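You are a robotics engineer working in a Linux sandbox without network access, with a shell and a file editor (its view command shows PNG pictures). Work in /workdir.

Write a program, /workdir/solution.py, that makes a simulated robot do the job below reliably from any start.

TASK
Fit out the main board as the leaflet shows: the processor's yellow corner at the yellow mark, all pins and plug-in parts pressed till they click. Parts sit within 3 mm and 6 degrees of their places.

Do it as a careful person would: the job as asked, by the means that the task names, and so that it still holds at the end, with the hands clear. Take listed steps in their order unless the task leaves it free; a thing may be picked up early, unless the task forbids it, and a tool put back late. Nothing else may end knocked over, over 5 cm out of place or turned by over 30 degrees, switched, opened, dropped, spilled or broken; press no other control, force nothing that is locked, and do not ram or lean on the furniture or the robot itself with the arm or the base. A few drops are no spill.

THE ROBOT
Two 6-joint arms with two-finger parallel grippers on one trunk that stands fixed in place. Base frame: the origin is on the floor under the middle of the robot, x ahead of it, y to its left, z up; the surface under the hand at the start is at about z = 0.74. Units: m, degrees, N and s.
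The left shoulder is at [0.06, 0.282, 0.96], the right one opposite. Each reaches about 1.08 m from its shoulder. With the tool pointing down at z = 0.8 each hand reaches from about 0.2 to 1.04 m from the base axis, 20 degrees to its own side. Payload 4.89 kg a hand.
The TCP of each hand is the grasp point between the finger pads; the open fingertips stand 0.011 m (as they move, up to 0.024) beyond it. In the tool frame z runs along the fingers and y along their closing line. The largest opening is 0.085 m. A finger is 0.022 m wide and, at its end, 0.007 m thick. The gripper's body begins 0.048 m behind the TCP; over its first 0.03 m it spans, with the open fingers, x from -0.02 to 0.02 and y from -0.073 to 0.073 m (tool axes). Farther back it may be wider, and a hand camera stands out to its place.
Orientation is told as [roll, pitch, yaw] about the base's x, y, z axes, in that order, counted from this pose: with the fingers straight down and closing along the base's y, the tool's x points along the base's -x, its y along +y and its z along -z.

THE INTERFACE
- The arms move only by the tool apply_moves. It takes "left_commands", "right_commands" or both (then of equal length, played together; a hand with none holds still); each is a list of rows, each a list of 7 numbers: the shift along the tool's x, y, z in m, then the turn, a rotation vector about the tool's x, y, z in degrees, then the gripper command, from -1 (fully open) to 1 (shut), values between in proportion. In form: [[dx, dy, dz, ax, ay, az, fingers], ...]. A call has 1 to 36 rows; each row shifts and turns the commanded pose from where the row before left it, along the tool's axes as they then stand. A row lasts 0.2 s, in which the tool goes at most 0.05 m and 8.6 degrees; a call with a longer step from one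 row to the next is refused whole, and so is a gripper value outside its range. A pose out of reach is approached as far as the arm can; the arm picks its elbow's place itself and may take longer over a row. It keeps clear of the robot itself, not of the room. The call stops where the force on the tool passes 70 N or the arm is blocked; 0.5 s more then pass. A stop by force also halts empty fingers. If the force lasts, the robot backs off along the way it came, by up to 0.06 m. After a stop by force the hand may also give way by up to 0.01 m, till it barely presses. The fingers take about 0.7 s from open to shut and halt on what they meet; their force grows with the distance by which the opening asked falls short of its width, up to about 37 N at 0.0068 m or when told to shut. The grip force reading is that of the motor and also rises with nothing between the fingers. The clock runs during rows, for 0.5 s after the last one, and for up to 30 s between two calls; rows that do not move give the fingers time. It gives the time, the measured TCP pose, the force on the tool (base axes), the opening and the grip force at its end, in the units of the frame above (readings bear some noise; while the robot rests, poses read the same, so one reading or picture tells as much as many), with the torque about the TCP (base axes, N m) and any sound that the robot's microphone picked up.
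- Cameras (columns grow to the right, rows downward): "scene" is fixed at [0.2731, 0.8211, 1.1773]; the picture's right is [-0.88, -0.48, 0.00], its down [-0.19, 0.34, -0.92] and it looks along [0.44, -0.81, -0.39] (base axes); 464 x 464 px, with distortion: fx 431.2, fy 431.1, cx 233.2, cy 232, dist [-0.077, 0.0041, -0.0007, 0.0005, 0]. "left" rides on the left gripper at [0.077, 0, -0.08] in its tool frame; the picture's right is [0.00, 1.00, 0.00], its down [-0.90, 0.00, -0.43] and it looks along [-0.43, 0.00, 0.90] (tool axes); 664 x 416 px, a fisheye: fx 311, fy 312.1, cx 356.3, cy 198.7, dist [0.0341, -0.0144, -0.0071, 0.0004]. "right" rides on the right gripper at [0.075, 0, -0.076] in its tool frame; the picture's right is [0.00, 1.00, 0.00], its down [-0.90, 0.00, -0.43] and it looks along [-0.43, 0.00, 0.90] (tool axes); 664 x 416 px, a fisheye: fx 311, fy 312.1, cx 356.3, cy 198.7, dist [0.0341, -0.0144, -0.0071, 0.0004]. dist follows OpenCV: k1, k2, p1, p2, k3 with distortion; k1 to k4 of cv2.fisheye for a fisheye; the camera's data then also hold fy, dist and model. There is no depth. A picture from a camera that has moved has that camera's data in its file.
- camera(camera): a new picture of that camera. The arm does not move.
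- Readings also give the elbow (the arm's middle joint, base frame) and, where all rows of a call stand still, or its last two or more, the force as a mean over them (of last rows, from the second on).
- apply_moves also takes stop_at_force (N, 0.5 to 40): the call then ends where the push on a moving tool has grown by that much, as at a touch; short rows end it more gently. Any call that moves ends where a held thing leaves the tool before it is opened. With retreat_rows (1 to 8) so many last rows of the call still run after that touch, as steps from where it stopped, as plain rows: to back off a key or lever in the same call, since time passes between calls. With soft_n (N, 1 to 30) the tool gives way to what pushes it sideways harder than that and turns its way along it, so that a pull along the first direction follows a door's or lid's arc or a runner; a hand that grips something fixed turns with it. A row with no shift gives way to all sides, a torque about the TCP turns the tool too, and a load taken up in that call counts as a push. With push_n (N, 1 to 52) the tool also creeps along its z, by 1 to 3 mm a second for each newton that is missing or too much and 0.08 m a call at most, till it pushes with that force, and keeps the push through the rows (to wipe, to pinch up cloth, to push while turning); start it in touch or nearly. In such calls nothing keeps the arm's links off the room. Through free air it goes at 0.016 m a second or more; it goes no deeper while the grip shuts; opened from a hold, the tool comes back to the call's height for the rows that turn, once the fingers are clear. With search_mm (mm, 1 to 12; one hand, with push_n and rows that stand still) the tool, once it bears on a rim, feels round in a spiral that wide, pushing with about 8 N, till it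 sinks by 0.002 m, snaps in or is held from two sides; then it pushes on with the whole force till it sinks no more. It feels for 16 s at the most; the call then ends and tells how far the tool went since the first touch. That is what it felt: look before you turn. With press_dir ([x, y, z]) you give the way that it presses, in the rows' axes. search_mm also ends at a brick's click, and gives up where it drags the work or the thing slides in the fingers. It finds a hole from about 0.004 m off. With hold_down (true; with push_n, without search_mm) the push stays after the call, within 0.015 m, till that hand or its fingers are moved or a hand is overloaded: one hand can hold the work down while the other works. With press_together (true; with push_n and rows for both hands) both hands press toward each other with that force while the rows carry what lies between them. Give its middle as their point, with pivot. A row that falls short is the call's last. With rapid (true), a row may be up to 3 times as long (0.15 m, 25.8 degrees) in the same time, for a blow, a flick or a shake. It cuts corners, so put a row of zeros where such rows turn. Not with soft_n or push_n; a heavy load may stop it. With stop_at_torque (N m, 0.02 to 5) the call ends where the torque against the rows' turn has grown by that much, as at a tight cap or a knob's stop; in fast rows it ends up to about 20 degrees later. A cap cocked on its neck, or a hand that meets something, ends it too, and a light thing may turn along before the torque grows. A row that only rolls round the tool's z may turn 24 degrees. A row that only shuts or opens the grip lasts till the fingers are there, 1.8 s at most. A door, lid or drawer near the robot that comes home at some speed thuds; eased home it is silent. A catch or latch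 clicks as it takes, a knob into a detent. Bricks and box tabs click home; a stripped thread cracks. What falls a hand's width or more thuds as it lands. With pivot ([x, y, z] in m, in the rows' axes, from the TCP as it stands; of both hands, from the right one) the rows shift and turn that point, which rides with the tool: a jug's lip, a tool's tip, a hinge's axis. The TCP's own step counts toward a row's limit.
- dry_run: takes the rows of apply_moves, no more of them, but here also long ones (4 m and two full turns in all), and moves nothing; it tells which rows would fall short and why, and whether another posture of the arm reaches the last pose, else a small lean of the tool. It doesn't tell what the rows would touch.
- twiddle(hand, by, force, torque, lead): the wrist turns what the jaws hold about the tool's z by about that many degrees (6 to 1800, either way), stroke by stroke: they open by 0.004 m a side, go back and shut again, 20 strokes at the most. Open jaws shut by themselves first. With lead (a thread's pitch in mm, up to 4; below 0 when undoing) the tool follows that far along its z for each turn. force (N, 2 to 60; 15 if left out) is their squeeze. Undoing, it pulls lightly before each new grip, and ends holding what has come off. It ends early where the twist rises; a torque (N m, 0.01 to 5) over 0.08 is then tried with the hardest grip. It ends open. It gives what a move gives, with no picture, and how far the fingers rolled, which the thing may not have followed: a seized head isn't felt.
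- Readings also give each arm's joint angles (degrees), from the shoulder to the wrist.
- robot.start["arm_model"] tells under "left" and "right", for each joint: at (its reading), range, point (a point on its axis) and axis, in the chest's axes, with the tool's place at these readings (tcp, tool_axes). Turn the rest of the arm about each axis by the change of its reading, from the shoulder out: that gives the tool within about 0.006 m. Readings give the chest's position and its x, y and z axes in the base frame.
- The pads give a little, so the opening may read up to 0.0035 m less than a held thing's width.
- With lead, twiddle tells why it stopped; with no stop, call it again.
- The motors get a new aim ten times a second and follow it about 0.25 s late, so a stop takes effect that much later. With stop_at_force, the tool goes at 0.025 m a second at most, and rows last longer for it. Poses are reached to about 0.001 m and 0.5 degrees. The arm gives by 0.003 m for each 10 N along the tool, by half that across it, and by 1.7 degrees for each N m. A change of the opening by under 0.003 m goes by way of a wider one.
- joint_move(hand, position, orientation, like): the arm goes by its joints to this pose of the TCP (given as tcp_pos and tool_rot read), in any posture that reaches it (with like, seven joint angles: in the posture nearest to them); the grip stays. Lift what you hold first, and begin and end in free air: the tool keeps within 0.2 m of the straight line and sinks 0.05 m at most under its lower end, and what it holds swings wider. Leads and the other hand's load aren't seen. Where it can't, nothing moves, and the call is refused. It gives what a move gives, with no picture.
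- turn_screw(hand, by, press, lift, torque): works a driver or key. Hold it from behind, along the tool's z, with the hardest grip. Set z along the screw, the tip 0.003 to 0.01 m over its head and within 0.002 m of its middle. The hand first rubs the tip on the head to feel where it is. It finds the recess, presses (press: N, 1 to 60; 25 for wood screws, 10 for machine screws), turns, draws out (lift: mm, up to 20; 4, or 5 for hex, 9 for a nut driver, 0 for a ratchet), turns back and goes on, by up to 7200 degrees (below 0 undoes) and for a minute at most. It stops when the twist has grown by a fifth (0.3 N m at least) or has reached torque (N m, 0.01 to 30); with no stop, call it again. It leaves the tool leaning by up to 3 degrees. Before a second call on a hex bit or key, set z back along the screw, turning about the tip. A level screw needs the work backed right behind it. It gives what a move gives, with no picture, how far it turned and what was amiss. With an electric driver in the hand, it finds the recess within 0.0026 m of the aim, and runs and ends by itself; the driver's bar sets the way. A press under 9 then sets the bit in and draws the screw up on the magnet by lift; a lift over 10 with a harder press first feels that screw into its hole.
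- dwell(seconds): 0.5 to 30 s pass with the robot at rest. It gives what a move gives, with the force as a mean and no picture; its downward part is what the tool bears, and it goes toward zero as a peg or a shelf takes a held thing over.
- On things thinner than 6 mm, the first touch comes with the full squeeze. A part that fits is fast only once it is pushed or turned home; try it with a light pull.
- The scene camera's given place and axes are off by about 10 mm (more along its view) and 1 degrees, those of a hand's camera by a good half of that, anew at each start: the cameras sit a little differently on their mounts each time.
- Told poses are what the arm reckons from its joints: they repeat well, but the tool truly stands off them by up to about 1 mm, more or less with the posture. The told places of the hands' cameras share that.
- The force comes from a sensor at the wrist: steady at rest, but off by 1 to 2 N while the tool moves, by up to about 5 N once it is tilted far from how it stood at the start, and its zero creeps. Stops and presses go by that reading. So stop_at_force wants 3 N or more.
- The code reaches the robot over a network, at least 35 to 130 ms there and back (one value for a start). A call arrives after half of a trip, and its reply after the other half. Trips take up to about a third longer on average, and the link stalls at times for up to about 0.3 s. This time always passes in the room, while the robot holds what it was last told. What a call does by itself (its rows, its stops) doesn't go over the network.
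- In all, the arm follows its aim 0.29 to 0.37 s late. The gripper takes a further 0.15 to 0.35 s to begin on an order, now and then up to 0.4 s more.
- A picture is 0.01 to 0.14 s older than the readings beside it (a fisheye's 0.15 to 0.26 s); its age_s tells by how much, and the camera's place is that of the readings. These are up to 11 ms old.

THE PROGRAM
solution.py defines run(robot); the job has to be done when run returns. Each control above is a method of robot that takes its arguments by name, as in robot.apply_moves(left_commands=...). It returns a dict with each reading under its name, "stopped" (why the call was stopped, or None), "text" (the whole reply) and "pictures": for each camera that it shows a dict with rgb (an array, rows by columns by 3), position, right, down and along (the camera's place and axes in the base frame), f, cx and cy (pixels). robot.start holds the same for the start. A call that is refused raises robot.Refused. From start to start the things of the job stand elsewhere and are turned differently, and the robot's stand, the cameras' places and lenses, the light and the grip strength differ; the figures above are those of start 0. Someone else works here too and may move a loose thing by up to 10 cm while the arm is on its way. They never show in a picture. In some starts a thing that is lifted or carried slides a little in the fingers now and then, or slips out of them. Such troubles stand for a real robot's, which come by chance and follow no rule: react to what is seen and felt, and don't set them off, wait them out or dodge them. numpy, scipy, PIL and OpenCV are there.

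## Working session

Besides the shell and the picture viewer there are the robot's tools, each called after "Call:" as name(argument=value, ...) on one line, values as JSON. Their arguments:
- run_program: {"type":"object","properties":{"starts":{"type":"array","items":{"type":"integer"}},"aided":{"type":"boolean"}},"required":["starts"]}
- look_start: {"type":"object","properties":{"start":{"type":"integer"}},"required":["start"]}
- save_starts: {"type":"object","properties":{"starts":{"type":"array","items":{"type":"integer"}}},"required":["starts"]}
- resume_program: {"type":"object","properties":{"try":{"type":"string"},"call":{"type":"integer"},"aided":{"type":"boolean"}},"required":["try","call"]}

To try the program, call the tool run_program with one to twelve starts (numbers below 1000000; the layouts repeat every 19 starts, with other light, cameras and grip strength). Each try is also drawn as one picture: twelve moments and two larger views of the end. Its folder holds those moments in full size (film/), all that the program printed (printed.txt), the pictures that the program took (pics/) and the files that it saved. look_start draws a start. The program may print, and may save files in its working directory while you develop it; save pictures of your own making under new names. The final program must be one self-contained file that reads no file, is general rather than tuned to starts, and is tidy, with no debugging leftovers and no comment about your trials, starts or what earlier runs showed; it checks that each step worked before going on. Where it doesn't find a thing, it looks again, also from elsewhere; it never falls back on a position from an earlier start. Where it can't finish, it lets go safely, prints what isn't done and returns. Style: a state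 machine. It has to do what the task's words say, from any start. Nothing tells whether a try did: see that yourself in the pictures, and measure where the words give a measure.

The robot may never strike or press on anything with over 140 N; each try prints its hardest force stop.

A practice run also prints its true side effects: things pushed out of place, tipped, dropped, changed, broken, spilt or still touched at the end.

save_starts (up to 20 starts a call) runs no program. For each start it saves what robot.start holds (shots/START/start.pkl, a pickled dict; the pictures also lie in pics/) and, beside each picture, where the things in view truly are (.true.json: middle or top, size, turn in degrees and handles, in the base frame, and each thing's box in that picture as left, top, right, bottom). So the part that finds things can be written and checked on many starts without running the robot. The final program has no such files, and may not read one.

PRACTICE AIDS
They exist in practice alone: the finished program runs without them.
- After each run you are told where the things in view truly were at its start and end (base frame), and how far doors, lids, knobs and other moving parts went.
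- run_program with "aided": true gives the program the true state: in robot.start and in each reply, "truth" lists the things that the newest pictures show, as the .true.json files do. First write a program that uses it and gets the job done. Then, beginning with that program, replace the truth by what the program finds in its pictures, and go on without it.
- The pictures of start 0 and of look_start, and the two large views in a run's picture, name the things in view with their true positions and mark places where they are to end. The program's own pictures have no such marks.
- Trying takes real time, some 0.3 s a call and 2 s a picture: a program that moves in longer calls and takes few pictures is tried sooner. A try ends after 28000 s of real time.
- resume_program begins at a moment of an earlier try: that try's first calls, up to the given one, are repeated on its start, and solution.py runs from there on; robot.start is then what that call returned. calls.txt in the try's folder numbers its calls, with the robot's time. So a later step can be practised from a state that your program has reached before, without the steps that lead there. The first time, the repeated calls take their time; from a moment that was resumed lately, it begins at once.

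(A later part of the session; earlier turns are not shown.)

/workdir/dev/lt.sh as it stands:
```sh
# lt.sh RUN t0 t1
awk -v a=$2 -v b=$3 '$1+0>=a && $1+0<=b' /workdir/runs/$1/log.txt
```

```bash
cd /workdir; sh dev/lt.sh 023_start60 282 345 | cut -c1-230 | head -30; echo; sh dev/lt.sh 023_start66 443 530 | cut -c1-230 | head -40
```

```text
  293.5 #135   APPROACH  
  295.1 #136      r 3 {} moved (-0.1 0.0 0.0)  F (-1.3 1.8 -0.5) op 18.0/17.6  
  299.3 #138    sight True  (0.8 0.3 1.2)(0.3 -2.0 0.4) ev12 score 0.33/131 truth(-1.9 0.1 0.1) tilt 93/90
  299.3 #138    plan right 29.0 [w4 tip(-1,-1,-4) v3.3 t19 g1.6 s0.0 c21.4] HO [w13 tip(0,0,26) v8.8 t0 g6.5 s0.0 c1.6]
  299.3 #138   APPROACH  
  303.1 #139      r 3 {} moved (-0.1 0.1 0.1)  F (-0.5 0.4 0.3) op 8.0/7.4  
  305.1 #141    sight True  (-0.3 0.1 -0.3)(0.2 -0.5 -0.4) ev13 score 0.38/170 truth(-1.6 0.0 0.3) tilt 94/90
  305.1 #141    plan right 28.9 [w4 tip(-1,-1,-4) v3.3 t19 g1.6 s0.0 c21.3] HO [w13 tip(0,0,26) v8.8 t0 g6.5 s0.0 c1.6]
  305.1 #141   PICK  
  312.3 #143      r 8 {'stop_at_force': 5} moved (9.5 3.5 -28.2)  F (-0.3 0.6 2.6) op 8.0/7.4  
  313.5 #144      r 3 {'stop_at_force': 4} moved (-0.1 0.3 0.2)  F (-0.7 0.3 1.3) op 8.0/7.4 stopped in row 3 (right hand): TOUCH; the commanded pose now lies on the row's line, as far along as t 
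  316.2 #146      r 3 {} moved (0.0 0.0 0.0)  F (-0.7 0.2 0.5) op 0.0/0.0 stopped in row 3 (right hand): the held thing left the tool 
  317.5 #147      r 3 {} moved (-0.1 0.0 0.0)  F (-1.0 0.6 0.1) op 8.0/7.4  
  317.5 #147   RECOVER the fingers did not close on the push pin as planned 
  319.4 #148 == CHOOSE  [('push pin', (72.5, 57.5, 0.7))] cpu 107 mem 428
  319.4 #148   LOOK  
  319.4 #148    plan right 31.3 [w4 tip(2,1,10) v3.6 t56 g1.6 s0.0 c23.7] HO [w13 tip(0,0,26) v8.8 t0 g6.5 s0.0 c1.6]
  324.6 #150   APPROACH  
  329.7 #152    sight True  (-1.0 2.2 0.9)(56.2 5.6 -3.0) ev14 score 0.36/143 truth(-0.7 -0.2 -1.5) tilt 91/90
  329.7 #152    plan right 27.7 [w13 tip(-0,-4,35) v4.5 t14 g6.5 s0.0 c5.7]
  329.7 #152   APPROACH  
  333.9 #153      r 3 {} moved (0.0 0.1 0.1)  F (-0.4 -0.9 -1.2) op 26.0/25.6  
  337.0 #155    sight True  (-0.0 0.2 -0.6)(0.2 -2.5 -0.3) ev15 score 0.39/200 truth(-0.7 -0.5 -1.0) tilt 93/90
  337.0 #155    plan right 30.3 [w13 tip(-0,-2,34) v2.9 t12 g4.0 s0.0 c8.3]
  337.0 #155   PICK  
  341.8 #156      r 3 {} moved (0.0 0.0 0.1)  F (-0.3 -0.2 -0.1) op 21.3/20.6  

  443.1 #204   VERIFY  
  443.1 #206    anchor (0.1 -0.2 0.0)(0.0 0.0 0.0) ['(-0.0 0.0 -0.1)(0.0 0.1 -0.0)', '(1.4 -0.8 0.3)(0.2 -0.1 -0.1)'] elev [62, 19] dist [166, 188]
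  443.1 #206    fitted push pin beside 0.2 height 0.6 tilt 0.2 (-0.2 0.1 0.6)(0.1 0.2 0.0) ev20 score 0.45/82 truth(-0.5 0.1 1.1) tilt 0/1
  443.1 #206 == CHOOSE  [('push pin', (-2.5, 57.5, 0.7))] cpu 110 mem 424
  443.1 #206   LOOK  
  443.1 #206    plan right 27.4 [w4 tip(-1,0,0) v1.8 t11 g2.5 s0.0 c19.8] HO [w13 tip(0,-0,26) v8.8 t0 g6.5 s0.0 c1.6]
  452.1 #209   APPROACH  
  454.1 #210      r 3 {} moved (0.0 0.0 0.0)  F (-2.5 -0.7 0.3) op 8.8/9.2  
  458.1 #212    sight True  (-0.3 0.5 0.6)(0.1 0.4 -0.4) ev21 score 0.55/147 truth(-0.3 0.1 -0.4) tilt 92/90
  458.1 #212    plan right 29.0 [w4 tip(-2,0,-3) v2.6 t11 g1.6 s0.0 c21.4] HO [w13 tip(0,-0,26) v8.8 t0 g6.5 s0.0 c1.6]
  458.1 #212   PICK  
  465.6 #215      r 7 {'stop_at_force': 5} moved (1.5 5.3 -26.5)  F (-0.1 -0.4 0.4) op 8.8/7.4  
  466.9 #216      r 3 {'stop_at_force': 4} moved (0.1 -0.1 -0.3)  F (-1.0 0.3 0.1) op 8.8/7.4 stopped in row 3 (right hand): TOUCH; the commanded pose now lies on the row's line, as far along as t 
  470.0 #218      r 3 {} moved (0.0 0.0 0.0)  F (-0.9 0.2 0.0) op 0.0/0.0  
  471.8 #219      r 3 {} moved (0.0 0.0 0.0)  F (-0.7 0.3 0.2) op 8.0/7.4  
  471.8 #219   RECOVER the fingers did not close on the push pin as planned 
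  473.7 #220 == CHOOSE  [('push pin', (-2.5, 57.5, 0.7))] cpu 114 mem 424
  473.7 #220   LOOK  
  473.7 #220    plan right 30.9 [w4 tip(-1,0,-4) v3.3 t20 g1.6 s0.0 c23.3] HO [w13 tip(0,-0,26) v8.8 t0 g6.5 s0.0 c1.6]
  477.4 #222   APPROACH  
  482.9 #224    sight True  (1.6 2.7 -0.3)(79.6 7.1 17.8) ev22 score 0.45/100 truth(-0.9 0.4 -0.1) tilt 88/90
  482.9 #224    plan None
  482.9 #224   NUDGE  
  487.5 #225      r 3 {} moved (0.0 0.1 0.0)  F (-0.2 0.6 0.1) op 0.0/0.0  
  493.9 #227      r 8 {'stop_at_force': 3} moved (0.3 -0.4 -19.3)  F (-0.4 0.3 0.2) op 0.0/0.0 stopped in row 8 (right hand): TOUCH; the commanded pose now lies on the row's line, as far along as t 
  496.6 #228      r 10 {'push_n': 4, 'soft_n': 6} moved (25.0 -20.3 -6.4)  F (-1.6 1.2 1.0) op 0.0/0.0  
  498.4 #229   LOOK  
  498.4 #229    plan right 24.3 [w4 tip(0,-4,0) v4.3 t2 g1.6 s0.0 c16.7] HO [w13 tip(0,-0,26) v8.8 t0 g6.5 s0.0 c1.6]
  502.1 #231   APPROACH  
  504.1 #232      r 3 {} moved (0.0 0.0 0.0)  F (-1.7 0.4 0.7) op 8.0/7.4  
  508.2 #234    sight True  (-19.2 9.3 0.4)(-97.8 -42.8 14.1) ev23 score 0.56/135 truth(-0.6 -0.6 -0.5) tilt 91/90
  508.2 #234    plan right 29.2 [w9 tip(-2,1,14) v2.3 t14 g1.6 s0.0 c19.1] HO [w13 tip(-9,0,33) v6.4 t15 g6.5 s0.0 c3.3]
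  508.2 #234   APPROACH  
  512.2 #235      r 3 {} moved (0.4 0.2 1.0)  F (-0.5 0.3 -0.8) op 12.0/12.0  
  514.1 #237    sight True  (-0.1 0.1 -0.1)(92.9 55.9 1.4) ev24 score 0.52/216 truth(-0.5 -0.6 -0.4) tilt 91/90
  514.1 #237    plan right 33.9 [w13 tip(0,3,20) v4.4 t46 g2.5 s1.5 c21.4]
  514.1 #237   APPROACH  
  519.3 #238      r 3 {} moved (0.0 0.1 -0.1)  F (-1.1 0.1 -0.2) op 18.1/17.6  
  522.4 #240    sight True  (-0.0 0.1 -0.2)(-1.6 -2.5 -0.8) ev25 score 0.48/150 truth(-0.5 -0.8 -0.2) tilt 92/90
  522.4 #240    plan right 28.5 [w9 tip(-0,-0,12) v2.3 t17 g1.6 s0.0 c18.9] HO [w13 tip(-0,-9,29) v7.0 t0 g6.5 s0.0 c2.8]
```

```bash
cd /workdir; sh dev/lt.sh 023_start65 234.6 290 | cut -c1-230 | head -50; grep -h "fitted processor" runs/01[4-8]_*/log.txt runs/023_*/log.txt | sed 's/.*fitted processor//' | cut -c1-130 | awk '{print}' | head -90
```

```text
  243.9 #121   APPROACH  
  245.8 #122      r 3 {} moved (0.0 0.0 0.1)  F (-2.4 -1.4 -0.4) op 45.2/45.5  
  249.6 #124    sight True  (0.4 -1.0 -0.9)(3.7 1.1 -0.6) ev10 score 0.49/270 truth(0.4 -0.3 -0.2) tilt 0/0
  249.6 #124    plan right 59.5 [w37 tip(0,-3,2) v1.6 t15 g6.5 s0.7 c38.6]
  249.6 #124   NUDGE  
  249.6 #124   RECOVER there is no room to take the processor 
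  256.8 #126 == CHOOSE  [('processor', (35, 20, 5))] cpu 77 mem 398
  261.5 #128   VERIFY  
  261.5 #130    anchor (-0.0 0.0 0.0)(0.0 0.0 0.1) ['(0.0 -0.0 0.7)(0.0 -0.2 0.0)', '(-0.0 0.6 -0.0)(0.1 -0.0 -0.0)'] elev [64, 27] dist [141, 696]
  261.5 #130    fitted processor beside 0.4 height -0.0 tilt 0.6 (0.0 0.3 -0.2)(-0.6 0.0 0.1) ev11 score 0.67/180 truth(0.0 -0.7 0.2) tilt 1/0
  261.5 #130 == CHOOSE  [('cooler', (35, 20, 9.7))] cpu 78 mem 398
  261.5 #130   LOOK  
  261.5 #130    plan right 3.2 [w50 tip(0,-0,18) v8.5 t4 g6.5 s0.0 c2.2]
  266.3 #132   APPROACH  
  268.1 #133      r 3 {} moved (0.0 0.0 0.0)  F (-1.4 -1.5 -0.5) op 63.3/63.0  
  270.9 #135    sight True  (0.2 0.5 0.3)(0.3 0.2 0.1) ev12 score 0.63/1654 truth(0.3 -1.0 1.2) tilt 4/4
  270.9 #135    plan right 3.0 [w50 tip(-0,0,18) v8.5 t4 g6.5 s0.0 c2.0]
  270.9 #135   PICK  
  277.2 #137      r 9 {'stop_at_force': 5} moved (-2.5 0.5 -36.0)  F (-0.4 0.5 -0.1) op 63.3/63.0  
  279.1 #138      r 3 {} moved (0.0 -0.1 0.2)  F (-0.3 0.1 0.2) op 50.0/0.0  
  281.4 #139      lift cooler 1.5
  281.4 #139   CARRY  
  281.4 #139   ALIGN  w50 tip(0,-0,18) v8.5 t0 g6.5 s0.0 c1.4
 beside 0.3 height 0.1 tilt 0.4 (0.3 -0.0 -0.1)(-0.4 0.2 0.0) ev3 score 0.55/243 truth(0.2 0.4 0.1) tilt 0/0
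 beside 0.0 height 0.0 tilt 0.0 (0.0 0.0 -0.0)(0.0 0.0 0.0) ev79 score 0.00/0 truth(-0.6 -0.1 0.0) tilt 0/0
 beside 0.4 height 0.4 tilt 0.6 (-0.2 0.1 0.2)(-0.1 -0.6 -0.5) ev3 score 0.55/254 truth(-0.8 1.3 -0.2) tilt 1/0
 beside 0.0 height 0.0 tilt 0.0 (0.0 0.0 -0.0)(0.0 0.0 0.0) ev61 score 0.00/0 truth(-0.4 0.4 0.0) tilt 0/0
 beside 0.2 height 0.5 tilt 0.9 (0.1 0.1 0.2)(0.0 -0.9 -0.3) ev3 score 0.59/264 truth(0.1 -0.1 -0.2) tilt 1/0
 beside 0.0 height 0.0 tilt 0.0 (0.0 -0.0 0.0)(0.0 0.0 0.0) ev70 score 0.00/0 truth(-1.3 -0.2 0.0) tilt 0/0
 beside 0.2 height 0.2 tilt 0.9 (0.2 0.0 -0.1)(-0.9 0.0 -0.0) ev3 score 0.56/219 truth(-0.3 0.5 0.1) tilt 1/0
 beside 0.0 height 0.0 tilt 0.0 (0.0 -0.0 0.0)(0.0 0.0 0.0) ev80 score 0.00/0 truth(-0.1 0.5 0.0) tilt 0/0
 beside 0.3 height 0.1 tilt 0.4 (-0.1 0.2 -0.1)(-0.3 -0.2 0.2) ev3 score 0.58/258 truth(-0.8 0.2 0.1) tilt 0/0
 beside 0.0 height 0.0 tilt 0.0 (0.0 -0.0 0.0)(0.0 0.0 0.0) ev73 score 0.00/0 truth(-0.6 -0.0 0.0) tilt 0/0
 beside 0.1 height 0.3 tilt 0.7 (0.0 0.1 -0.0)(0.2 -0.7 0.1) ev3 score 0.59/230 truth(-0.2 -0.0 0.0) tilt 1/0
 beside 0.0 height 0.0 tilt 0.0 (0.0 0.0 0.0)(0.0 0.0 0.0) ev84 score 0.00/0 truth(0.3 0.3 0.0) tilt 0/0
 beside 0.2 height 0.3 tilt 0.3 (0.1 0.1 0.2)(-0.1 -0.3 -0.1) ev3 score 0.65/212 truth(-0.5 0.4 -0.2) tilt 0/0
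 beside 0.0 height 0.0 tilt 0.0 (0.0 0.0 0.0)(0.0 0.0 0.0) ev68 score 0.00/0 truth(0.3 -0.8 0.0) tilt 0/0
 beside 0.3 height 0.4 tilt 0.6 (0.2 0.1 0.1)(-0.6 0.2 -0.1) ev3 score 0.57/235 truth(0.5 0.4 -0.1) tilt 1/0
 beside 0.0 height 0.0 tilt 0.0 (0.0 -0.0 0.0)(0.0 0.0 0.0) ev62 score 0.00/0 truth(0.2 -1.0 0.0) tilt 0/0
 beside 0.0 height 0.3 tilt 0.4 (-0.0 0.0 0.1)(-0.2 -0.3 0.0) ev3 score 0.59/253 truth(-0.6 0.5 -0.1) tilt 0/0
 beside 0.0 height 0.0 tilt 0.0 (0.0 0.0 0.0)(0.0 0.0 0.0) ev63 score 0.00/0 truth(-0.8 0.3 0.0) tilt 0/0
 beside 0.2 height 0.3 tilt 0.9 (0.1 -0.2 -0.1)(-0.2 -0.9 0.1) ev7 score 0.63/246 truth(-1.1 0.9 0.1) tilt 1/0
 beside 0.0 height 0.0 tilt 0.0 (0.0 0.0 0.0)(0.0 0.0 0.0) ev170 score 0.00/0 truth(0.0 0.3 0.0) tilt 0/0
 beside 0.5 height 0.5 tilt 1.1 (-0.4 0.3 0.1)(0.3 -1.1 -0.1) ev3 score 0.59/253 truth(-0.3 -0.1 -0.1) tilt 1/0
 beside 0.0 height 0.0 tilt 0.0 (-0.0 -0.0 0.0)(0.0 0.0 0.0) ev64 score 0.00/0 truth(-1.2 -1.3 0.0) tilt 0/0
 beside 0.3 height 0.3 tilt 1.0 (0.1 -0.0 -0.2)(0.6 -0.9 -0.4) ev3 score 0.57/228 truth(-0.3 0.1 0.2) tilt 1/0
 beside 0.0 height 0.0 tilt 0.0 (-0.0 -0.0 0.0)(0.0 0.0 0.0) ev62 score 0.00/0 truth(-0.5 0.7 0.0) tilt 0/0
 beside 0.1 height 0.4 tilt 0.4 (0.0 0.1 0.2)(0.3 -0.3 0.1) ev3 score 0.57/270 truth(0.0 -0.8 -0.2) tilt 0/0
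 beside 0.0 height 0.0 tilt 0.0 (0.0 0.0 0.0)(0.0 0.0 0.0) ev104 score 0.00/0 truth(0.2 0.1 0.0) tilt 0/0
 beside 0.3 height -0.0 tilt 0.4 (0.0 0.1 -0.2)(-0.4 0.2 0.4) ev3 score 0.56/224 truth(-1.0 0.1 0.2) tilt 0/0
 beside 0.0 height 0.0 tilt 0.0 (0.0 0.0 0.0)(0.0 0.0 0.0) ev67 score 0.00/0 truth(0.1 -0.3 0.0) tilt 0/0
 beside 0.4 height 0.3 tilt 0.4 (-0.2 0.3 0.1)(-0.2 -0.4 0.2) ev3 score 0.57/241 truth(-0.6 0.7 -0.1) tilt 0/0
 beside 0.0 height 0.0 tilt 0.0 (0.0 0.0 0.0)(0.0 0.0 0.0) ev67 score 0.00/0 truth(-0.4 1.0 0.0) tilt 0/0
 beside 0.4 height -0.0 tilt 0.1 (-0.0 -0.2 -0.0)(-0.0 -0.1 0.5) ev3 score 0.54/235 truth(-0.0 0.5 0.1) tilt 0/0
 beside 0.0 height 0.0 tilt 0.0 (0.0 -0.0 0.0)(0.0 0.0 0.0) ev67 score 0.00/0 truth(-0.3 0.3 0.0) tilt 0/0
 beside 0.2 height 0.7 tilt 1.1 (-0.1 0.0 0.2)(0.7 -0.9 -0.1) ev3 score 0.61/228 truth(-0.2 0.2 -0.2) tilt 1/0
 beside 0.0 height 0.0 tilt 0.0 (0.0 0.0 0.0)(0.0 0.0 0.0) ev70 score 0.00/0 truth(-0.8 -0.6 0.0) tilt 0/0
 beside 0.2 height 0.2 tilt 1.0 (-0.2 -0.1 -0.1)(-1.0 0.0 -0.1) ev3 score 0.56/213 truth(-0.2 -0.1 0.2) tilt 1/0
 beside 0.0 height 0.0 tilt 0.0 (0.0 0.0 0.0)(0.0 0.0 0.0) ev63 score 0.00/0 truth(-1.1 -0.5 0.0) tilt 0/0
 beside 0.3 height 0.1 tilt 0.8 (-0.0 0.1 -0.2)(0.0 -0.8 0.3) ev3 score 0.54/232 truth(-0.6 0.4 0.2) tilt 1/0
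 beside 0.0 height 0.0 tilt 0.0 (0.0 -0.0 0.0)(0.0 0.0 0.0) ev62 score 0.00/0 truth(-0.6 0.2 0.0) tilt 0/0
 beside 0.3 height 0.2 tilt 0.4 (-0.0 0.2 0.0)(-0.0 -0.4 -0.1) ev3 score 0.60/277 truth(-1.3 0.3 0.0) tilt 0/0
 beside 0.0 height 0.0 tilt 0.0 (0.0 -0.0 0.0)(0.0 0.0 0.0) ev68 score 0.00/0 truth(0.0 -0.0 0.0) tilt 0/0
 beside 0.4 height 0.3 tilt 0.6 (-0.1 0.3 -0.0)(-0.5 0.4 0.3) ev3 score 0.59/242 truth(0.7 -0.2 0.0) tilt 1/0
 beside 0.0 height 0.0 tilt 0.0 (0.0 0.0 0.0)(0.0 0.0 0.0) ev98 score 0.00/0 truth(-0.0 1.1 0.0) tilt 0/0
 beside 0.3 height 0.3 tilt 1.0 (-0.2 0.0 -0.1)(0.5 -0.8 -0.4) ev3 score 0.60/258 truth(-0.2 0.4 0.2) tilt 1/0
 beside 0.0 height 0.0 tilt 0.0 (0.0 -0.0 0.0)(0.0 0.0 0.0) ev86 score 0.00/0 truth(-0.8 0.8 0.0) tilt 0/0
 beside 0.4 height 0.8 tilt 1.5 (-0.1 -0.1 0.2)(-1.5 0.4 -0.5) ev6 score 0.54/232 truth(-0.5 -1.1 -0.2) tilt 2/0
 beside 0.0 height 0.0 tilt 0.0 (0.0 0.0 0.0)(0.0 0.0 0.0) ev97 score 0.00/0 truth(-0.7 -1.3 0.0) tilt 0/0
 beside 0.5 height 0.8 tilt 0.9 (-0.2 0.2 0.5)(0.0 -0.9 0.4) ev3 score 0.58/261 truth(0.3 0.0 -0.4) tilt 1/0
 beside 0.0 height 0.0 tilt 0.0 (-0.0 0.0 0.0)(0.0 0.0 0.0) ev94 score 0.00/0 truth(-0.4 0.8 0.0) tilt 0/0
 beside 0.0 height 0.0 tilt 0.0 (-0.0 0.0 0.0)(0.0 0.0 0.0) ev108 score 0.00/0 truth(-0.4 0.5 0.0) tilt 0/0
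 beside 0.4 height 0.2 tilt 0.5 (0.1 0.2 -0.0)(-0.4 -0.2 -0.3) ev3 score 0.58/244 truth(-0.5 0.1 0.0) tilt 0/0
 beside 0.0 height 0.0 tilt 0.0 (-0.0 0.0 0.0)(0.0 0.0 0.0) ev79 score 0.00/0 truth(-0.4 -0.0 0.0) tilt 0/0
 beside 0.3 height 0.2 tilt 0.5 (0.1 0.1 -0.0)(-0.2 -0.4 0.3) ev7 score 0.61/264 truth(-1.1 0.2 0.1) tilt 0/0
 beside 0.0 height 0.0 tilt 0.0 (0.0 0.0 0.0)(0.0 0.0 0.0) ev96 score 0.00/0 truth(0.1 0.5 0.0) tilt 0/0
 beside 0.2 height 0.7 tilt 1.3 (-0.0 -0.1 0.2)(-1.1 0.6 -0.1) ev12 score 0.53/232 truth(-0.4 0.0 -0.1) tilt 1/0
 beside 0.0 height 0.0 tilt 0.0 (0.0 0.0 0.0)(0.0 0.0 0.0) ev103 score 0.00/0 truth(-0.7 -0.2 0.0) tilt 0/0
 beside 0.4 height 0.3 tilt 1.4 (0.1 0.3 -0.4)(0.7 -1.3 0.1) ev3 score 0.55/223 truth(0.0 -0.3 0.4) tilt 1/0
 beside 0.5 height 0.4 tilt 1.3 (0.2 0.3 -0.1)(-1.3 -0.1 0.3) ev5 score 0.57/209 truth(-0.4 0.2 0.1) tilt 1/0
 beside 0.0 height 0.0 tilt 0.0 (0.0 0.0 0.0)(0.0 0.0 0.0) ev67 score 0.00/0 truth(-0.1 0.7 0.0) tilt 0/0
 beside 0.3 height 0.0 tilt 0.1 (-0.1 0.2 -0.0)(0.1 -0.0 0.0) ev4 score 0.58/258 truth(0.0 -1.3 0.0) tilt 0/0
 beside 0.0 height 0.0 tilt 0.0 (0.0 0.0 0.0)(0.0 0.0 0.0) ev68 score 0.00/0 truth(-0.5 0.1 0.0) tilt 0/0
 beside 0.3 height 0.3 tilt 1.1 (-0.1 0.2 -0.2)(0.3 -1.1 0.0) ev3 score 0.63/255 truth(-0.3 -0.2 0.2) tilt 1/0
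 beside 0.0 height 0.0 tilt 0.0 (0.0 0.0 0.0)(0.0 0.0 0.0) ev71 score 0.00/0 truth(-0.1 1.1 0.0) tilt 0/0
 beside 0.3 height 0.0 tilt 0.2 (-0.1 0.3 -0.1)(0.2 -0.2 -0.1) ev3 score 0.59/230 truth(-0.1 -0.3 0.1) tilt 0/0
 beside 0.0 height 0.0 tilt 0.0 (0.0 -0.0 0.0)(0.0 0.0 0.0) ev60 score 0.00/0 truth(0.0 0.2 0.0) tilt 0/0
 beside 0.6 height 0.2 tilt 0.5 (0.4 0.3 0.0)(-0.4 0.3 0.3) ev3 score 0.56/247 truth(-0.3 -0.7 0.0) tilt 0/0
 beside 0.0 height 0.0 tilt 0.0 (0.0 0.0 0.0)(0.0 0.0 0.0) ev63 score 0.00/0 truth(0.1 0.4 0.0) tilt 0/0
 beside 0.4 height 0.4 tilt 0.4 (-0.3 -0.2 0.2)(-0.4 -0.2 -0.0) ev3 score 0.53/232 truth(-0.6 0.4 -0.1) tilt 0/0
 beside 0.0 height 0.0 tilt 0.0 (0.0 0.0 0.0)(0.0 0.0 0.0) ev65 score 0.00/0 truth(-0.7 -0.2 0.0) tilt 0/0
 beside 0.2 height -0.1 tilt 0.4 (0.1 0.1 -0.2)(-0.4 0.1 -0.2) ev3 score 0.57/195 truth(-0.4 0.7 0.3) tilt 0/0
 beside 0.0 height 0.0 tilt 0.0 (0.0 0.0 0.0)(0.0 0.0 0.0) ev65 score 0.00/0 truth(-0.6 0.9 0.0) tilt 0/0
 beside 0.3 height 0.2 tilt 0.7 (-0.2 -0.1 -0.0)(-0.1 -0.7 0.4) ev3 score 0.60/216 truth(-0.1 -0.0 0.1) tilt 1/0
 beside 0.0 height 0.0 tilt 0.0 (-0.0 -0.0 0.0)(0.0 0.0 0.0) ev75 score 0.00/0 truth(-0.8 0.3 0.0) tilt 0/0
 beside 0.4 height 0.4 tilt 1.5 (0.0 0.3 -0.2)(-1.2 -0.9 -0.3) ev3 score 0.54/213 truth(0.3 0.8 0.2) tilt 1/0
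 beside 0.0 height 0.0 tilt 0.0 (0.0 0.0 0.0)(0.0 0.0 0.0) ev71 score 0.00/0 truth(1.0 1.0 0.0) tilt 0/0
 beside 0.4 height 0.4 tilt 1.1 (-0.1 -0.1 -0.1)(0.2 -1.1 0.6) ev3 score 0.55/234 truth(0.5 0.6 0.1) tilt 1/0
 beside 0.0 height 0.0 tilt 0.0 (0.0 0.0 0.0)(0.0 0.0 0.0) ev63 score 0.00/0 truth(-0.1 1.0 0.0) tilt 0/0
 beside 0.4 height 0.3 tilt 0.6 (0.2 0.1 0.0)(-0.5 -0.4 -0.5) ev3 score 0.54/231 truth(0.9 1.3 -0.0) tilt 1/0
 beside 0.0 height 0.0 tilt 0.0 (0.0 0.0 0.0)(0.0 0.0 0.0) ev68 score 0.00/0 truth(0.6 0.6 0.0) tilt 0/0
 beside 0.5 height 0.1 tilt 0.7 (0.2 -0.3 -0.2)(0.1 -0.6 -0.1) ev3 score 0.60/239 truth(-0.4 0.2 0.2) tilt 1/0
 beside 0.0 height 0.0 tilt 0.0 (0.0 0.0 0.0)(0.0 0.0 0.0) ev69 score 0.00/0 truth(-0.2 -0.2 0.0) tilt 0/0
 beside 0.4 height -0.0 tilt 0.1 (0.1 0.3 -0.1)(0.0 0.1 0.2) ev3 score 0.62/279 truth(-0.7 0.2 0.1) tilt 0/0
 beside 0.0 height 0.0 tilt 0.0 (0.0 -0.0 0.0)(0.0 0.0 0.0) ev63 score 0.00/0 truth(-0.1 1.3 0.0) tilt 0/0
 beside 0.5 height 0.2 tilt 0.6 (0.2 0.3 -0.0)(-0.2 -0.6 0.3) ev3 score 0.56/232 truth(-0.9 -0.1 0.1) tilt 1/0
 beside 0.0 height 0.0 tilt 0.0 (0.0 -0.0 0.0)(0.0 0.0 0.0) ev63 score 0.00/0 truth(-0.6 0.2 0.0) tilt 0/0
 beside 0.3 height 0.2 tilt 0.7 (0.1 0.2 -0.1)(-0.6 -0.4 0.2) ev3 score 0.56/226 truth(-0.1 0.5 0.1) tilt 1/0
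 beside 0.0 height 0.0 tilt 0.0 (-0.0 0.0 0.0)(0.0 0.0 0.0) ev65 score 0.00/0 truth(-0.7 -0.8 0.0) tilt 0/0
 beside 0.2 height -0.0 tilt 0.5 (-0.1 -0.1 -0.2)(0.0 -0.5 -0.1) ev3 score 0.60/251 truth(-0.3 0.7 0.2) tilt 0/0
 beside 0.0 height 0.0 tilt 0.0 (0.0 -0.0 0.0)(0.0 0.0 0.0) ev63 score 0.00/0 truth(-0.4 -1.2 0.0) tilt 0/0
 beside 1.7 height 3.1 tilt 4.7 (0.0 -1.4 1.4)(-4.7 -0.7 0.6) ev3 score 0.57/213 truth(-0.0 -0.9 0.6) tilt 5/5
 beside 1.6 height 2.4 tilt 4.9 (0.4 -1.1 0.7)(-4.9 -0.4 1.1) ev6 score 0.66/182 truth(-0.6 -1.6 1.3) tilt 5/5
```

```bash
cd /workdir; cat src/g_bench.py
```

```text
# ---------------------------------------------------------------- the bench as it is known

class Thing:
    """Something with a pose; it may ride on a base, which is another thing or a hand."""

    def __init__(self, shape, T, kind=None):
        self.shape, self.kind = shape, kind
        self.put(T)

    def put(self, T, base=None):
        self.base, self.local = base, inverse(base.pose) @ T if base else T

    @property
    def pose(self):
        return self.base.pose @ self.local if self.base else self.local

    @property
    def middle(self):
        return apply(self.pose, self.shape.middle)


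def levelled(T, height, about):
    """T set level at a height, so that the point about stays where it is as seen from above."""
    level = pose(height * Z) @ turn(Z, heading(T[:3, 0]))
    level[:2, 3] = (about - apply(level @ inverse(T), about))[:2]
    return level


def misplacement(kind, T, seat):
    """How far a part at T is beside its seat and above it at the worst corner of its foot, and its tilt in degrees."""
    off = inverse(seat) @ T
    foot = kind.shape.corners[kind.shape.corners[:, 2] < MM]
    moves = apply(off, foot) - foot
    return np.hypot(moves[:, 0], moves[:, 1]).max(), moves[:, 2].max(), np.degrees(np.arccos(min(off[2, 2], 1)))


class Bench:
    """What is known to stand on the bench, and how pictures bring it up to date."""

    def __init__(self, mat):
        self.room = Thing(ROOM, mat)
        self.leaflets = [Thing(LEAFLET, mat @ shift(115, y)) for y in (-80, 80)]
        self.board, self.trays, self.parts = None, [None, None], []
        self.fitted, self.doubted = {}, {kind: [] for kind in PARTS.values()}

    def scene(self, *without):
        things = [self.room, *self.leaflets, self.board, *self.trays, *self.parts]
        return [(thing.shape, thing.pose) for thing in things
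                if thing and thing not in without and not isinstance(thing.base, Hand)]

    def relief(self, *without):
        return Relief(self.scene(*without))

    def seat(self, step):
        return self.board.pose @ shift(*step[1])

    def loose(self, kind):
        return [part for part in self.parts
                if part.kind is kind and part not in self.fitted.values() and not isinstance(part.base, Hand)]

    def holders(self, kind):
        """Each (tray, pose) in which a part of this kind is kept."""
        return [(tray, tray.pose @ shift(*place) @ turn(Z, yaw)) for tray, holders in zip(self.trays, HOLDERS) if tray
                for name, place, yaw in holders if name == kind.name]

    def set_loose(self, part, T):
        """Notes where a loose part is; one that stands in its holder rides on the tray."""
        trays = [tray for tray, holder in self.holders(part.kind) if distance_between(T, holder) < 4 * MM and T[2, 2] > 0.985]
        part.put(T, *trays[:1])

    def add(self, kind, T):
        self.parts.append(Thing(kind.shape, T, kind))
        self.set_loose(self.parts[-1], T)
        return self.parts[-1]

    def find_room(self, views):
        self.room.put(Fit(MATS, self.room.pose, views, (20, 20, 0.1, 0.05, 0.05, 2), reaches=(25, 10, 4, 2)).pose)
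        self.leaflets = [Thing(LEAFLET, find_leaflet(sorted(views, key=lambda view: -view.eye[0])[:4], self.room.pose))]

    def find_carriers(self, known, shapes, marks, evidence, scene):
        """Finds the board or the trays, which may be taken for each other, and gives them; None if never seen."""
        known = list(known)
        loads = [[part for part in self.parts if thing and part.base is thing] for thing in known]
        sought = {index: stocked(shape, [(part.shape, part.local) for part in loads[index]] if known[index] else marks[index])
                  for index, shape in enumerate(shapes)}
        for index in (index for index in list(sought) * 3 if index in sought):
            expected = [known[index].pose] if known[index] else []
            found = search(sought[index], evidence, scene, self.room.pose[:2, 3], (0.3, 0.4), expected)
            near = best_placed(evidence, found.pose[:3, 3]) if found else []
            if near:
                rivals = [(best_sighting(kind, [found.pose], near, scene), other) for other, kind in sought.items()]
                found, index = max(rivals, key=lambda rival: rival[0].merit)
                level = levelled(found.pose, TABLE_Z - shapes[index].corners[:, 2].min(), found.pose[:3, 3])
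                known[index] = known[index] or Thing(shapes[index], level)
                known[index].put(level)
                del sought[index]
                scene += [(thing.shape, thing.pose) for thing in (known[index], *loads[index])]
                for one in evidence:
                    one.explain([(thing.shape, thing.pose) for thing in (known[index], *loads[index])
                                 if thing is known[index] or thing in self.fitted.values()])
        return known

    def find_board(self, views):
        """Gives the evidence of the views with the board accounted for."""
        scene = [(thing.shape, thing.pose) for thing in (self.room, *self.leaflets)]
        evidence = [Evidence(view, scene) for view in views]
        self.board, = self.find_carriers([self.board], [BOARD], [[]], evidence, scene)
        if self.board is None:
            raise Setback("the board is not to be seen")
        return evidence

    def take_stock(self, views, wanted):
        """Finds the board, the trays and the wanted loose parts, each named as often as it is wanted."""
        evidence = self.find_board(views)
        before = {kind: self.loose(kind) for kind in PARTS.values()}
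        scene = self.scene(*self.trays, *itertools.chain(*before.values()))
        self.trays = self.find_carriers(self.trays, TRAYS, TRAY_MARKS, evidence, scene)
        self.parts = [part for part in self.parts if part not in before[part.kind]]
        for kind in PARTS.values():
            expected = [part.pose for part in before[kind]] + [T for _, T in self.holders(kind)]
            for _ in range(wanted.count(kind.name)):
                free = [T for T in expected if all(distance_between(T, part.pose) > 5 * MM for part in self.loose(kind))]
                found = search(kind, evidence, self.scene(), self.room.pose[:2, 3] - (0.08, 0), (0.34, 0.52), free,
                               self.doubted[kind])
                if kind.shiny and self.holders(kind) and not self.doubted[kind] and not (found and found.merit > SURE):
                    self.add(kind, self.holders(kind)[0][1])
                elif found:
                    self.add(kind, found.pose)
                    for one in evidence:
                        one.explain([(kind.shape, found.pose)])

    def refit_carriers(self, views, near):
        """Follows the small shifts of the board and the trays near a point."""
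        for thing in filter(None, (self.board, *self.trays)):
            if thing.shape.clearance(apply(inverse(thing.pose), near[None]), 0.1)[0] < 0.07:
                fit = Fit(thing.shape, thing.pose, views, (3, 3, 0.5, 0.1, 0.1, 1.5), self.scene(thing), (10, 5, 2), near)
                if fit.score > FAINT:
                    thing.put(levelled(fit.pose, thing.pose[2, 3], near))

    def sight(self, part, views):
        """Measures a loose part in close views; tells whether it is there."""
        self.refit_carriers(views, part.middle)
        kind, scene = part.kind, self.scene(part)
        evidence = [Evidence(view, scene) for view in views]
        if self.sight_in_holder(part, evidence, scene):
            return True
        best = best_sighting(kind, [part.pose], evidence, scene)
        if best.merit < FAIR + 0.05:
            best = max(filter(None, (best, search(kind, evidence, scene, part.middle[:2], (0.03, 0.03)))),
                       key=lambda s: s.merit)
        if best.plausible and best.lingers:
            self.set_loose(part, best.pose)
            self.sight_in_holder(part, evidence, scene)
            return True
        self.doubted[kind].append(part.middle)
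        return False

    def sight_in_holder(self, part, evidence, scene):
        """Sets a part that stands in a holder square with it, since it would jam if it were drawn out askew."""
        if not part.base:
            return False
        kind = part.kind
        holder = min((T for _, T in self.holders(kind)), key=lambda T: distance_between(T, part.pose))
        kept = [Sighting(kind, T, evidence, scene, (0.6, 0.6, 0.4, 0.1, 0.1, 0.3 if kind.disc else 1))
                for T in (holder, *(holder @ slip for slip in [*kind.slips, *kind.flips]))]
        best = max(kept, key=lambda s: s.merit + 0.04 * (s is kept[0]))
        seen = best.plausible and best.lingers and distance_between(best.pose, holder) < 2 * MM
        trusted = seen or kind.shiny and not self.doubted[kind]
        if trusted:
            part.put(best.pose if seen else holder, part.base)
        return trusted

    def seek(self, kind, views, centre, seat):
        """Looks for a part that is not known yet round a point, or in its seat; gives it or None."""
        self.refit_carriers(views, centre)
        scene = self.scene()
        found = search(kind, [Evidence(view, scene) for view in views], scene, centre[:2], (0.13, 0.13),
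                       self.fallen_in(kind, seat, centre), self.doubted[kind])
        return self.add(kind, found.pose) if found and found.merit > FAIR - 0.05 else None

    def fallen_in(self, kind, seat, near):
        """The poses in which a part that was lost near a point could stand in its seat or its holder."""
        places = [T for T, reach in ((seat, 0.05), *((T, 0.14) for _, T in self.holders(kind)))
                  if np.linalg.norm((T[:3, 3] - near)[:2]) < reach
                  and all(distance_between(T, part.pose) > 5 * MM for part in self.loose(kind))]
        return [lifted(T, height) for T in places for height in (0, 0.6 * kind.entry)]

    def anchor(self, views, about):
        """Moves the board to where the first view shows it, and gives the views corrected so that they agree with it."""
        anchored = []
        for view in views:
            fit = Fit(BOARD, self.board.pose, [view], (3, 3, 1.5, 0.4, 0.4, 0.8), self.scene(self.board), (12, 6, 3, 2), about)
            if fit.score > FAINT:
                if not anchored:
                    self.board.put(levelled(fit.pose, BOARD_Z, about))
                anchored.append(copy.copy(view))
                anchored[-1].tool = self.board.pose @ inverse(fit.pose) @ view.tool
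        if not anchored:
            raise Displaced("the board is not where it was")
        return anchored

    def measure_load(self, hand, views, refused=False):
        """Measures how a part sits in the fingers; tells whether it could be made out.

        A part that its seat has just refused may well be the wrong way round.
        """
        part, scene = hand.load, self.scene()
        pads = hand.pose @ pose((finger_reach(hand.opening) - 6 * MM) * Z)

        def fitted(guess, slack=(3, 1, 3, 2.5, 6, 3), reaches=(7, 4, 2)):
            return Fit(part.shape, guess, views, slack, scene, reaches, pads[:3, 3], pads[:3, :3])

        best = plain = fitted(part.pose, (1.5, 0.7, 1.5) + (part.shape.radius / 0.02,) * 3, (5, 3, 2))
        guesses = [part.pose] + [plain.pose @ slip for slip in part.kind.slips]
        if plain.score < SURE - 0.05:
            slides = [*turn(Y, [-28, -12, 12, 28]), shift(x=-5), shift(x=5), shift(z=-5), shift(z=5), shift(z=10)]
            guesses += [pads @ slide @ inverse(pads) @ part.pose for slide in slides]
        credit = 0.02 if refused else 0.035 + 3 / (plain.seen + 5)
        for guess in guesses:
            if abs((inverse(pads) @ guess @ inverse(part.pose) @ pads)[1, 3]) < 3 * MM:
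                best = max(best, fitted(guess), key=lambda fit: fit.score + credit * (fit is plain))
        flipped = [fitted(best.pose @ flip) for flip in part.kind.flips if refused or best.score < 0.35]
        best = max([best, *flipped], key=lambda fit: fit.lead_over(best) + (fit is best) * (-0.02 if refused else 0.1))
        if best.score > 0.22:
            part.put(best.pose, hand)
        return best.score > 0.22

    def measure_fitted(self, part, seat, views):
        """The best fit of a part on or a little above its seat; one that is only laid down may lie the wrong way round."""
        guesses = [*lifted(seat, np.arange(0, part.kind.inside + MM, 2.5 * MM)),
                   *(seat @ flip for flip in part.kind.flips if not part.kind.push)]
        fits = [Fit(part.shape, guess, views, (1, 1, 1.5, 3.5, 3.5, 2), self.scene(part), (5, 3, 2), seat[:3, 3])
                for guess in guesses]
        return max(fits, key=lambda fit: fit.score + 0.02 * (fit is fits[0]))


# ---------------------------------------------------------------- moving about the bench

def aimed(hand, eye, pitch, yaw=0.0):
    """The tool pose that brings a hand's camera to eye."""
    tool = turn(Z, yaw) @ turn(Y, pitch) @ DOWN
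    return pose(eye - apply(tool, hand.lens.mount[:3, 3])) @ tool


class Pilot:
    """Brings the hands where they are needed without touching anything."""

    def __init__(self, rig, bench):
        self.rig, self.bench = rig, bench

    def reach(self, hand, goal, beside=False, within=0.012):
        """Goes to a pose if there is a way; the other hand makes room unless it has to stay beside."""
        other, relief = self.rig.other(hand), self.bench.relief()
        self.rig.withdraw(hand)
        crowded = not beside and gap_between(hand.balls(goal), other.balls(way_out(other, other.pose))).min() < 0.04
        way = None if crowded else route(hand, goal, relief, other)
        if way is None and not beside and self.send_home(other):
            way = route(hand, goal, relief, other)
        way = way or route(hand, goal, relief, other, 0.004)
        if way is not None:
            self.rig.move(hand, way, rest=2, within=within)
        return way is not None

    def send_home(self, hand):
        """Takes a hand out of the way; if the other one bars its way, that goes first."""
        return any(self.reach(one, one.home, beside=True) and one is hand for one in (hand, self.rig.other(hand), hand))

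    def travel(self, hand, goal, beside=False):
        if not self.reach(hand, goal, beside):
            raise Setback(f"the {hand.name} hand has no free way")

    def spread(self, hand, opening):
        """Sets the fingers of an empty hand, high enough above all things."""
        opening = min(opening, WIDEST)
        if abs(opening - hand.asked) > 0.4 * MM:
            self.rig.withdraw(hand)
            relief = self.bench.relief()
            room = min(hand_room(hand.pose[None], between, relief, 3)[0] for between in np.linspace(hand.opening, opening, 3))
            if room < 3 * MM:
                self.rig.move(hand, [lifted(hand.pose, 6 * MM - room)])
            self.rig.open_to(hand, opening)

    def picture_from(self, hand, tools, beside=False):
        """A picture from the first of these poses that can be reached, or None."""
        relief = self.bench.relief()
        free = (tool for tool in tools if hand.leeway(tool) > 3 and arm_room(hand, tool, relief) > 0.015
                and hand_room(tool[None], hand.opening, relief, 6)[0] > 0.01)
        for tool in itertools.islice(free, 6):
            if self.reach(hand, tool, beside, within=0.06):
                return self.rig.picture(hand)
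        return None

    def look(self, hand, target, distance, elevation, unlike=(), part=None, beside=False):
        """A picture of a point, from another side than the views in unlike, with the part in plain sight."""
        other, scene, subject = self.rig.other(hand), self.bench.scene(part), None
        self.rig.withdraw(hand)
        if beside:
            scene.append((hand_shape(other.opening), other.pose))
        if part:
            points, normals = apply(part.pose, part.kind.skin[0][:600]), part.kind.skin[1][:600] @ part.pose[:3, :3].T
            nearest = np.argsort(np.linalg.norm(points - target, axis=1))[:160:2]
            subject = points[nearest], normals[nearest]
        obstacle = other.balls(other.pose if beside else other.home)
        for farther in (1, 1.3, 1.7):
            tools = viewpoints(hand, target, distance * farther, elevation, self.bench.relief(), obstacle, hand.pose,
                               [view.eye for view in unlike], subject, scene)
            view = self.picture_from(hand, tools, beside)
            if view:
                return view
        raise Setback(f"the {hand.name} camera has no free view")

    def survey(self, jitter):
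        """Pictures of the whole work area from above."""
        views, rows = [], (-0.31, -0.18, -0.05, 0.09)
        for hand in self.rig.hands:
            if not hand.load:
                self.spread(hand, WIDEST)
            for x, y in [(x, 0.09) for x in rows] + [(x, 0.28) for x in rows[::-1]]:
                eye = apply(self.bench.room.pose, (x, y * hand.side, 0.27)) + RANDOM.uniform(-jitter, jitter, 3) * (1, 1, 0)
                inward = X if x < -0.1 else -X
                views.append(self.picture_from(hand, [aimed(hand, eye + inward * k * 0.02, pitch)
                                                      for k in range(6) for pitch in (15, 0)]))
        return [view for view in views if view]

    def board_views(self, hand):
        """Close pictures of the board with the hand turned and opened in different ways."""
        views = []
        for yaw, opening in ((70, WIDEST), (-20, 0.05), (-110, 0.02)):
            self.spread(hand, opening)
            yaws = [hand.side * yaw * share for share in (1, 0.8, 0.6, 0.3)]
            middle = self.bench.board.pose[:3, 3] + 0.18 * Z
            views.append(self.picture_from(hand, [aimed(hand, middle - apply(turn(Z, a), 0.05 * X), 5, a) for a in yaws]))
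        return [view for view in views if view]
```

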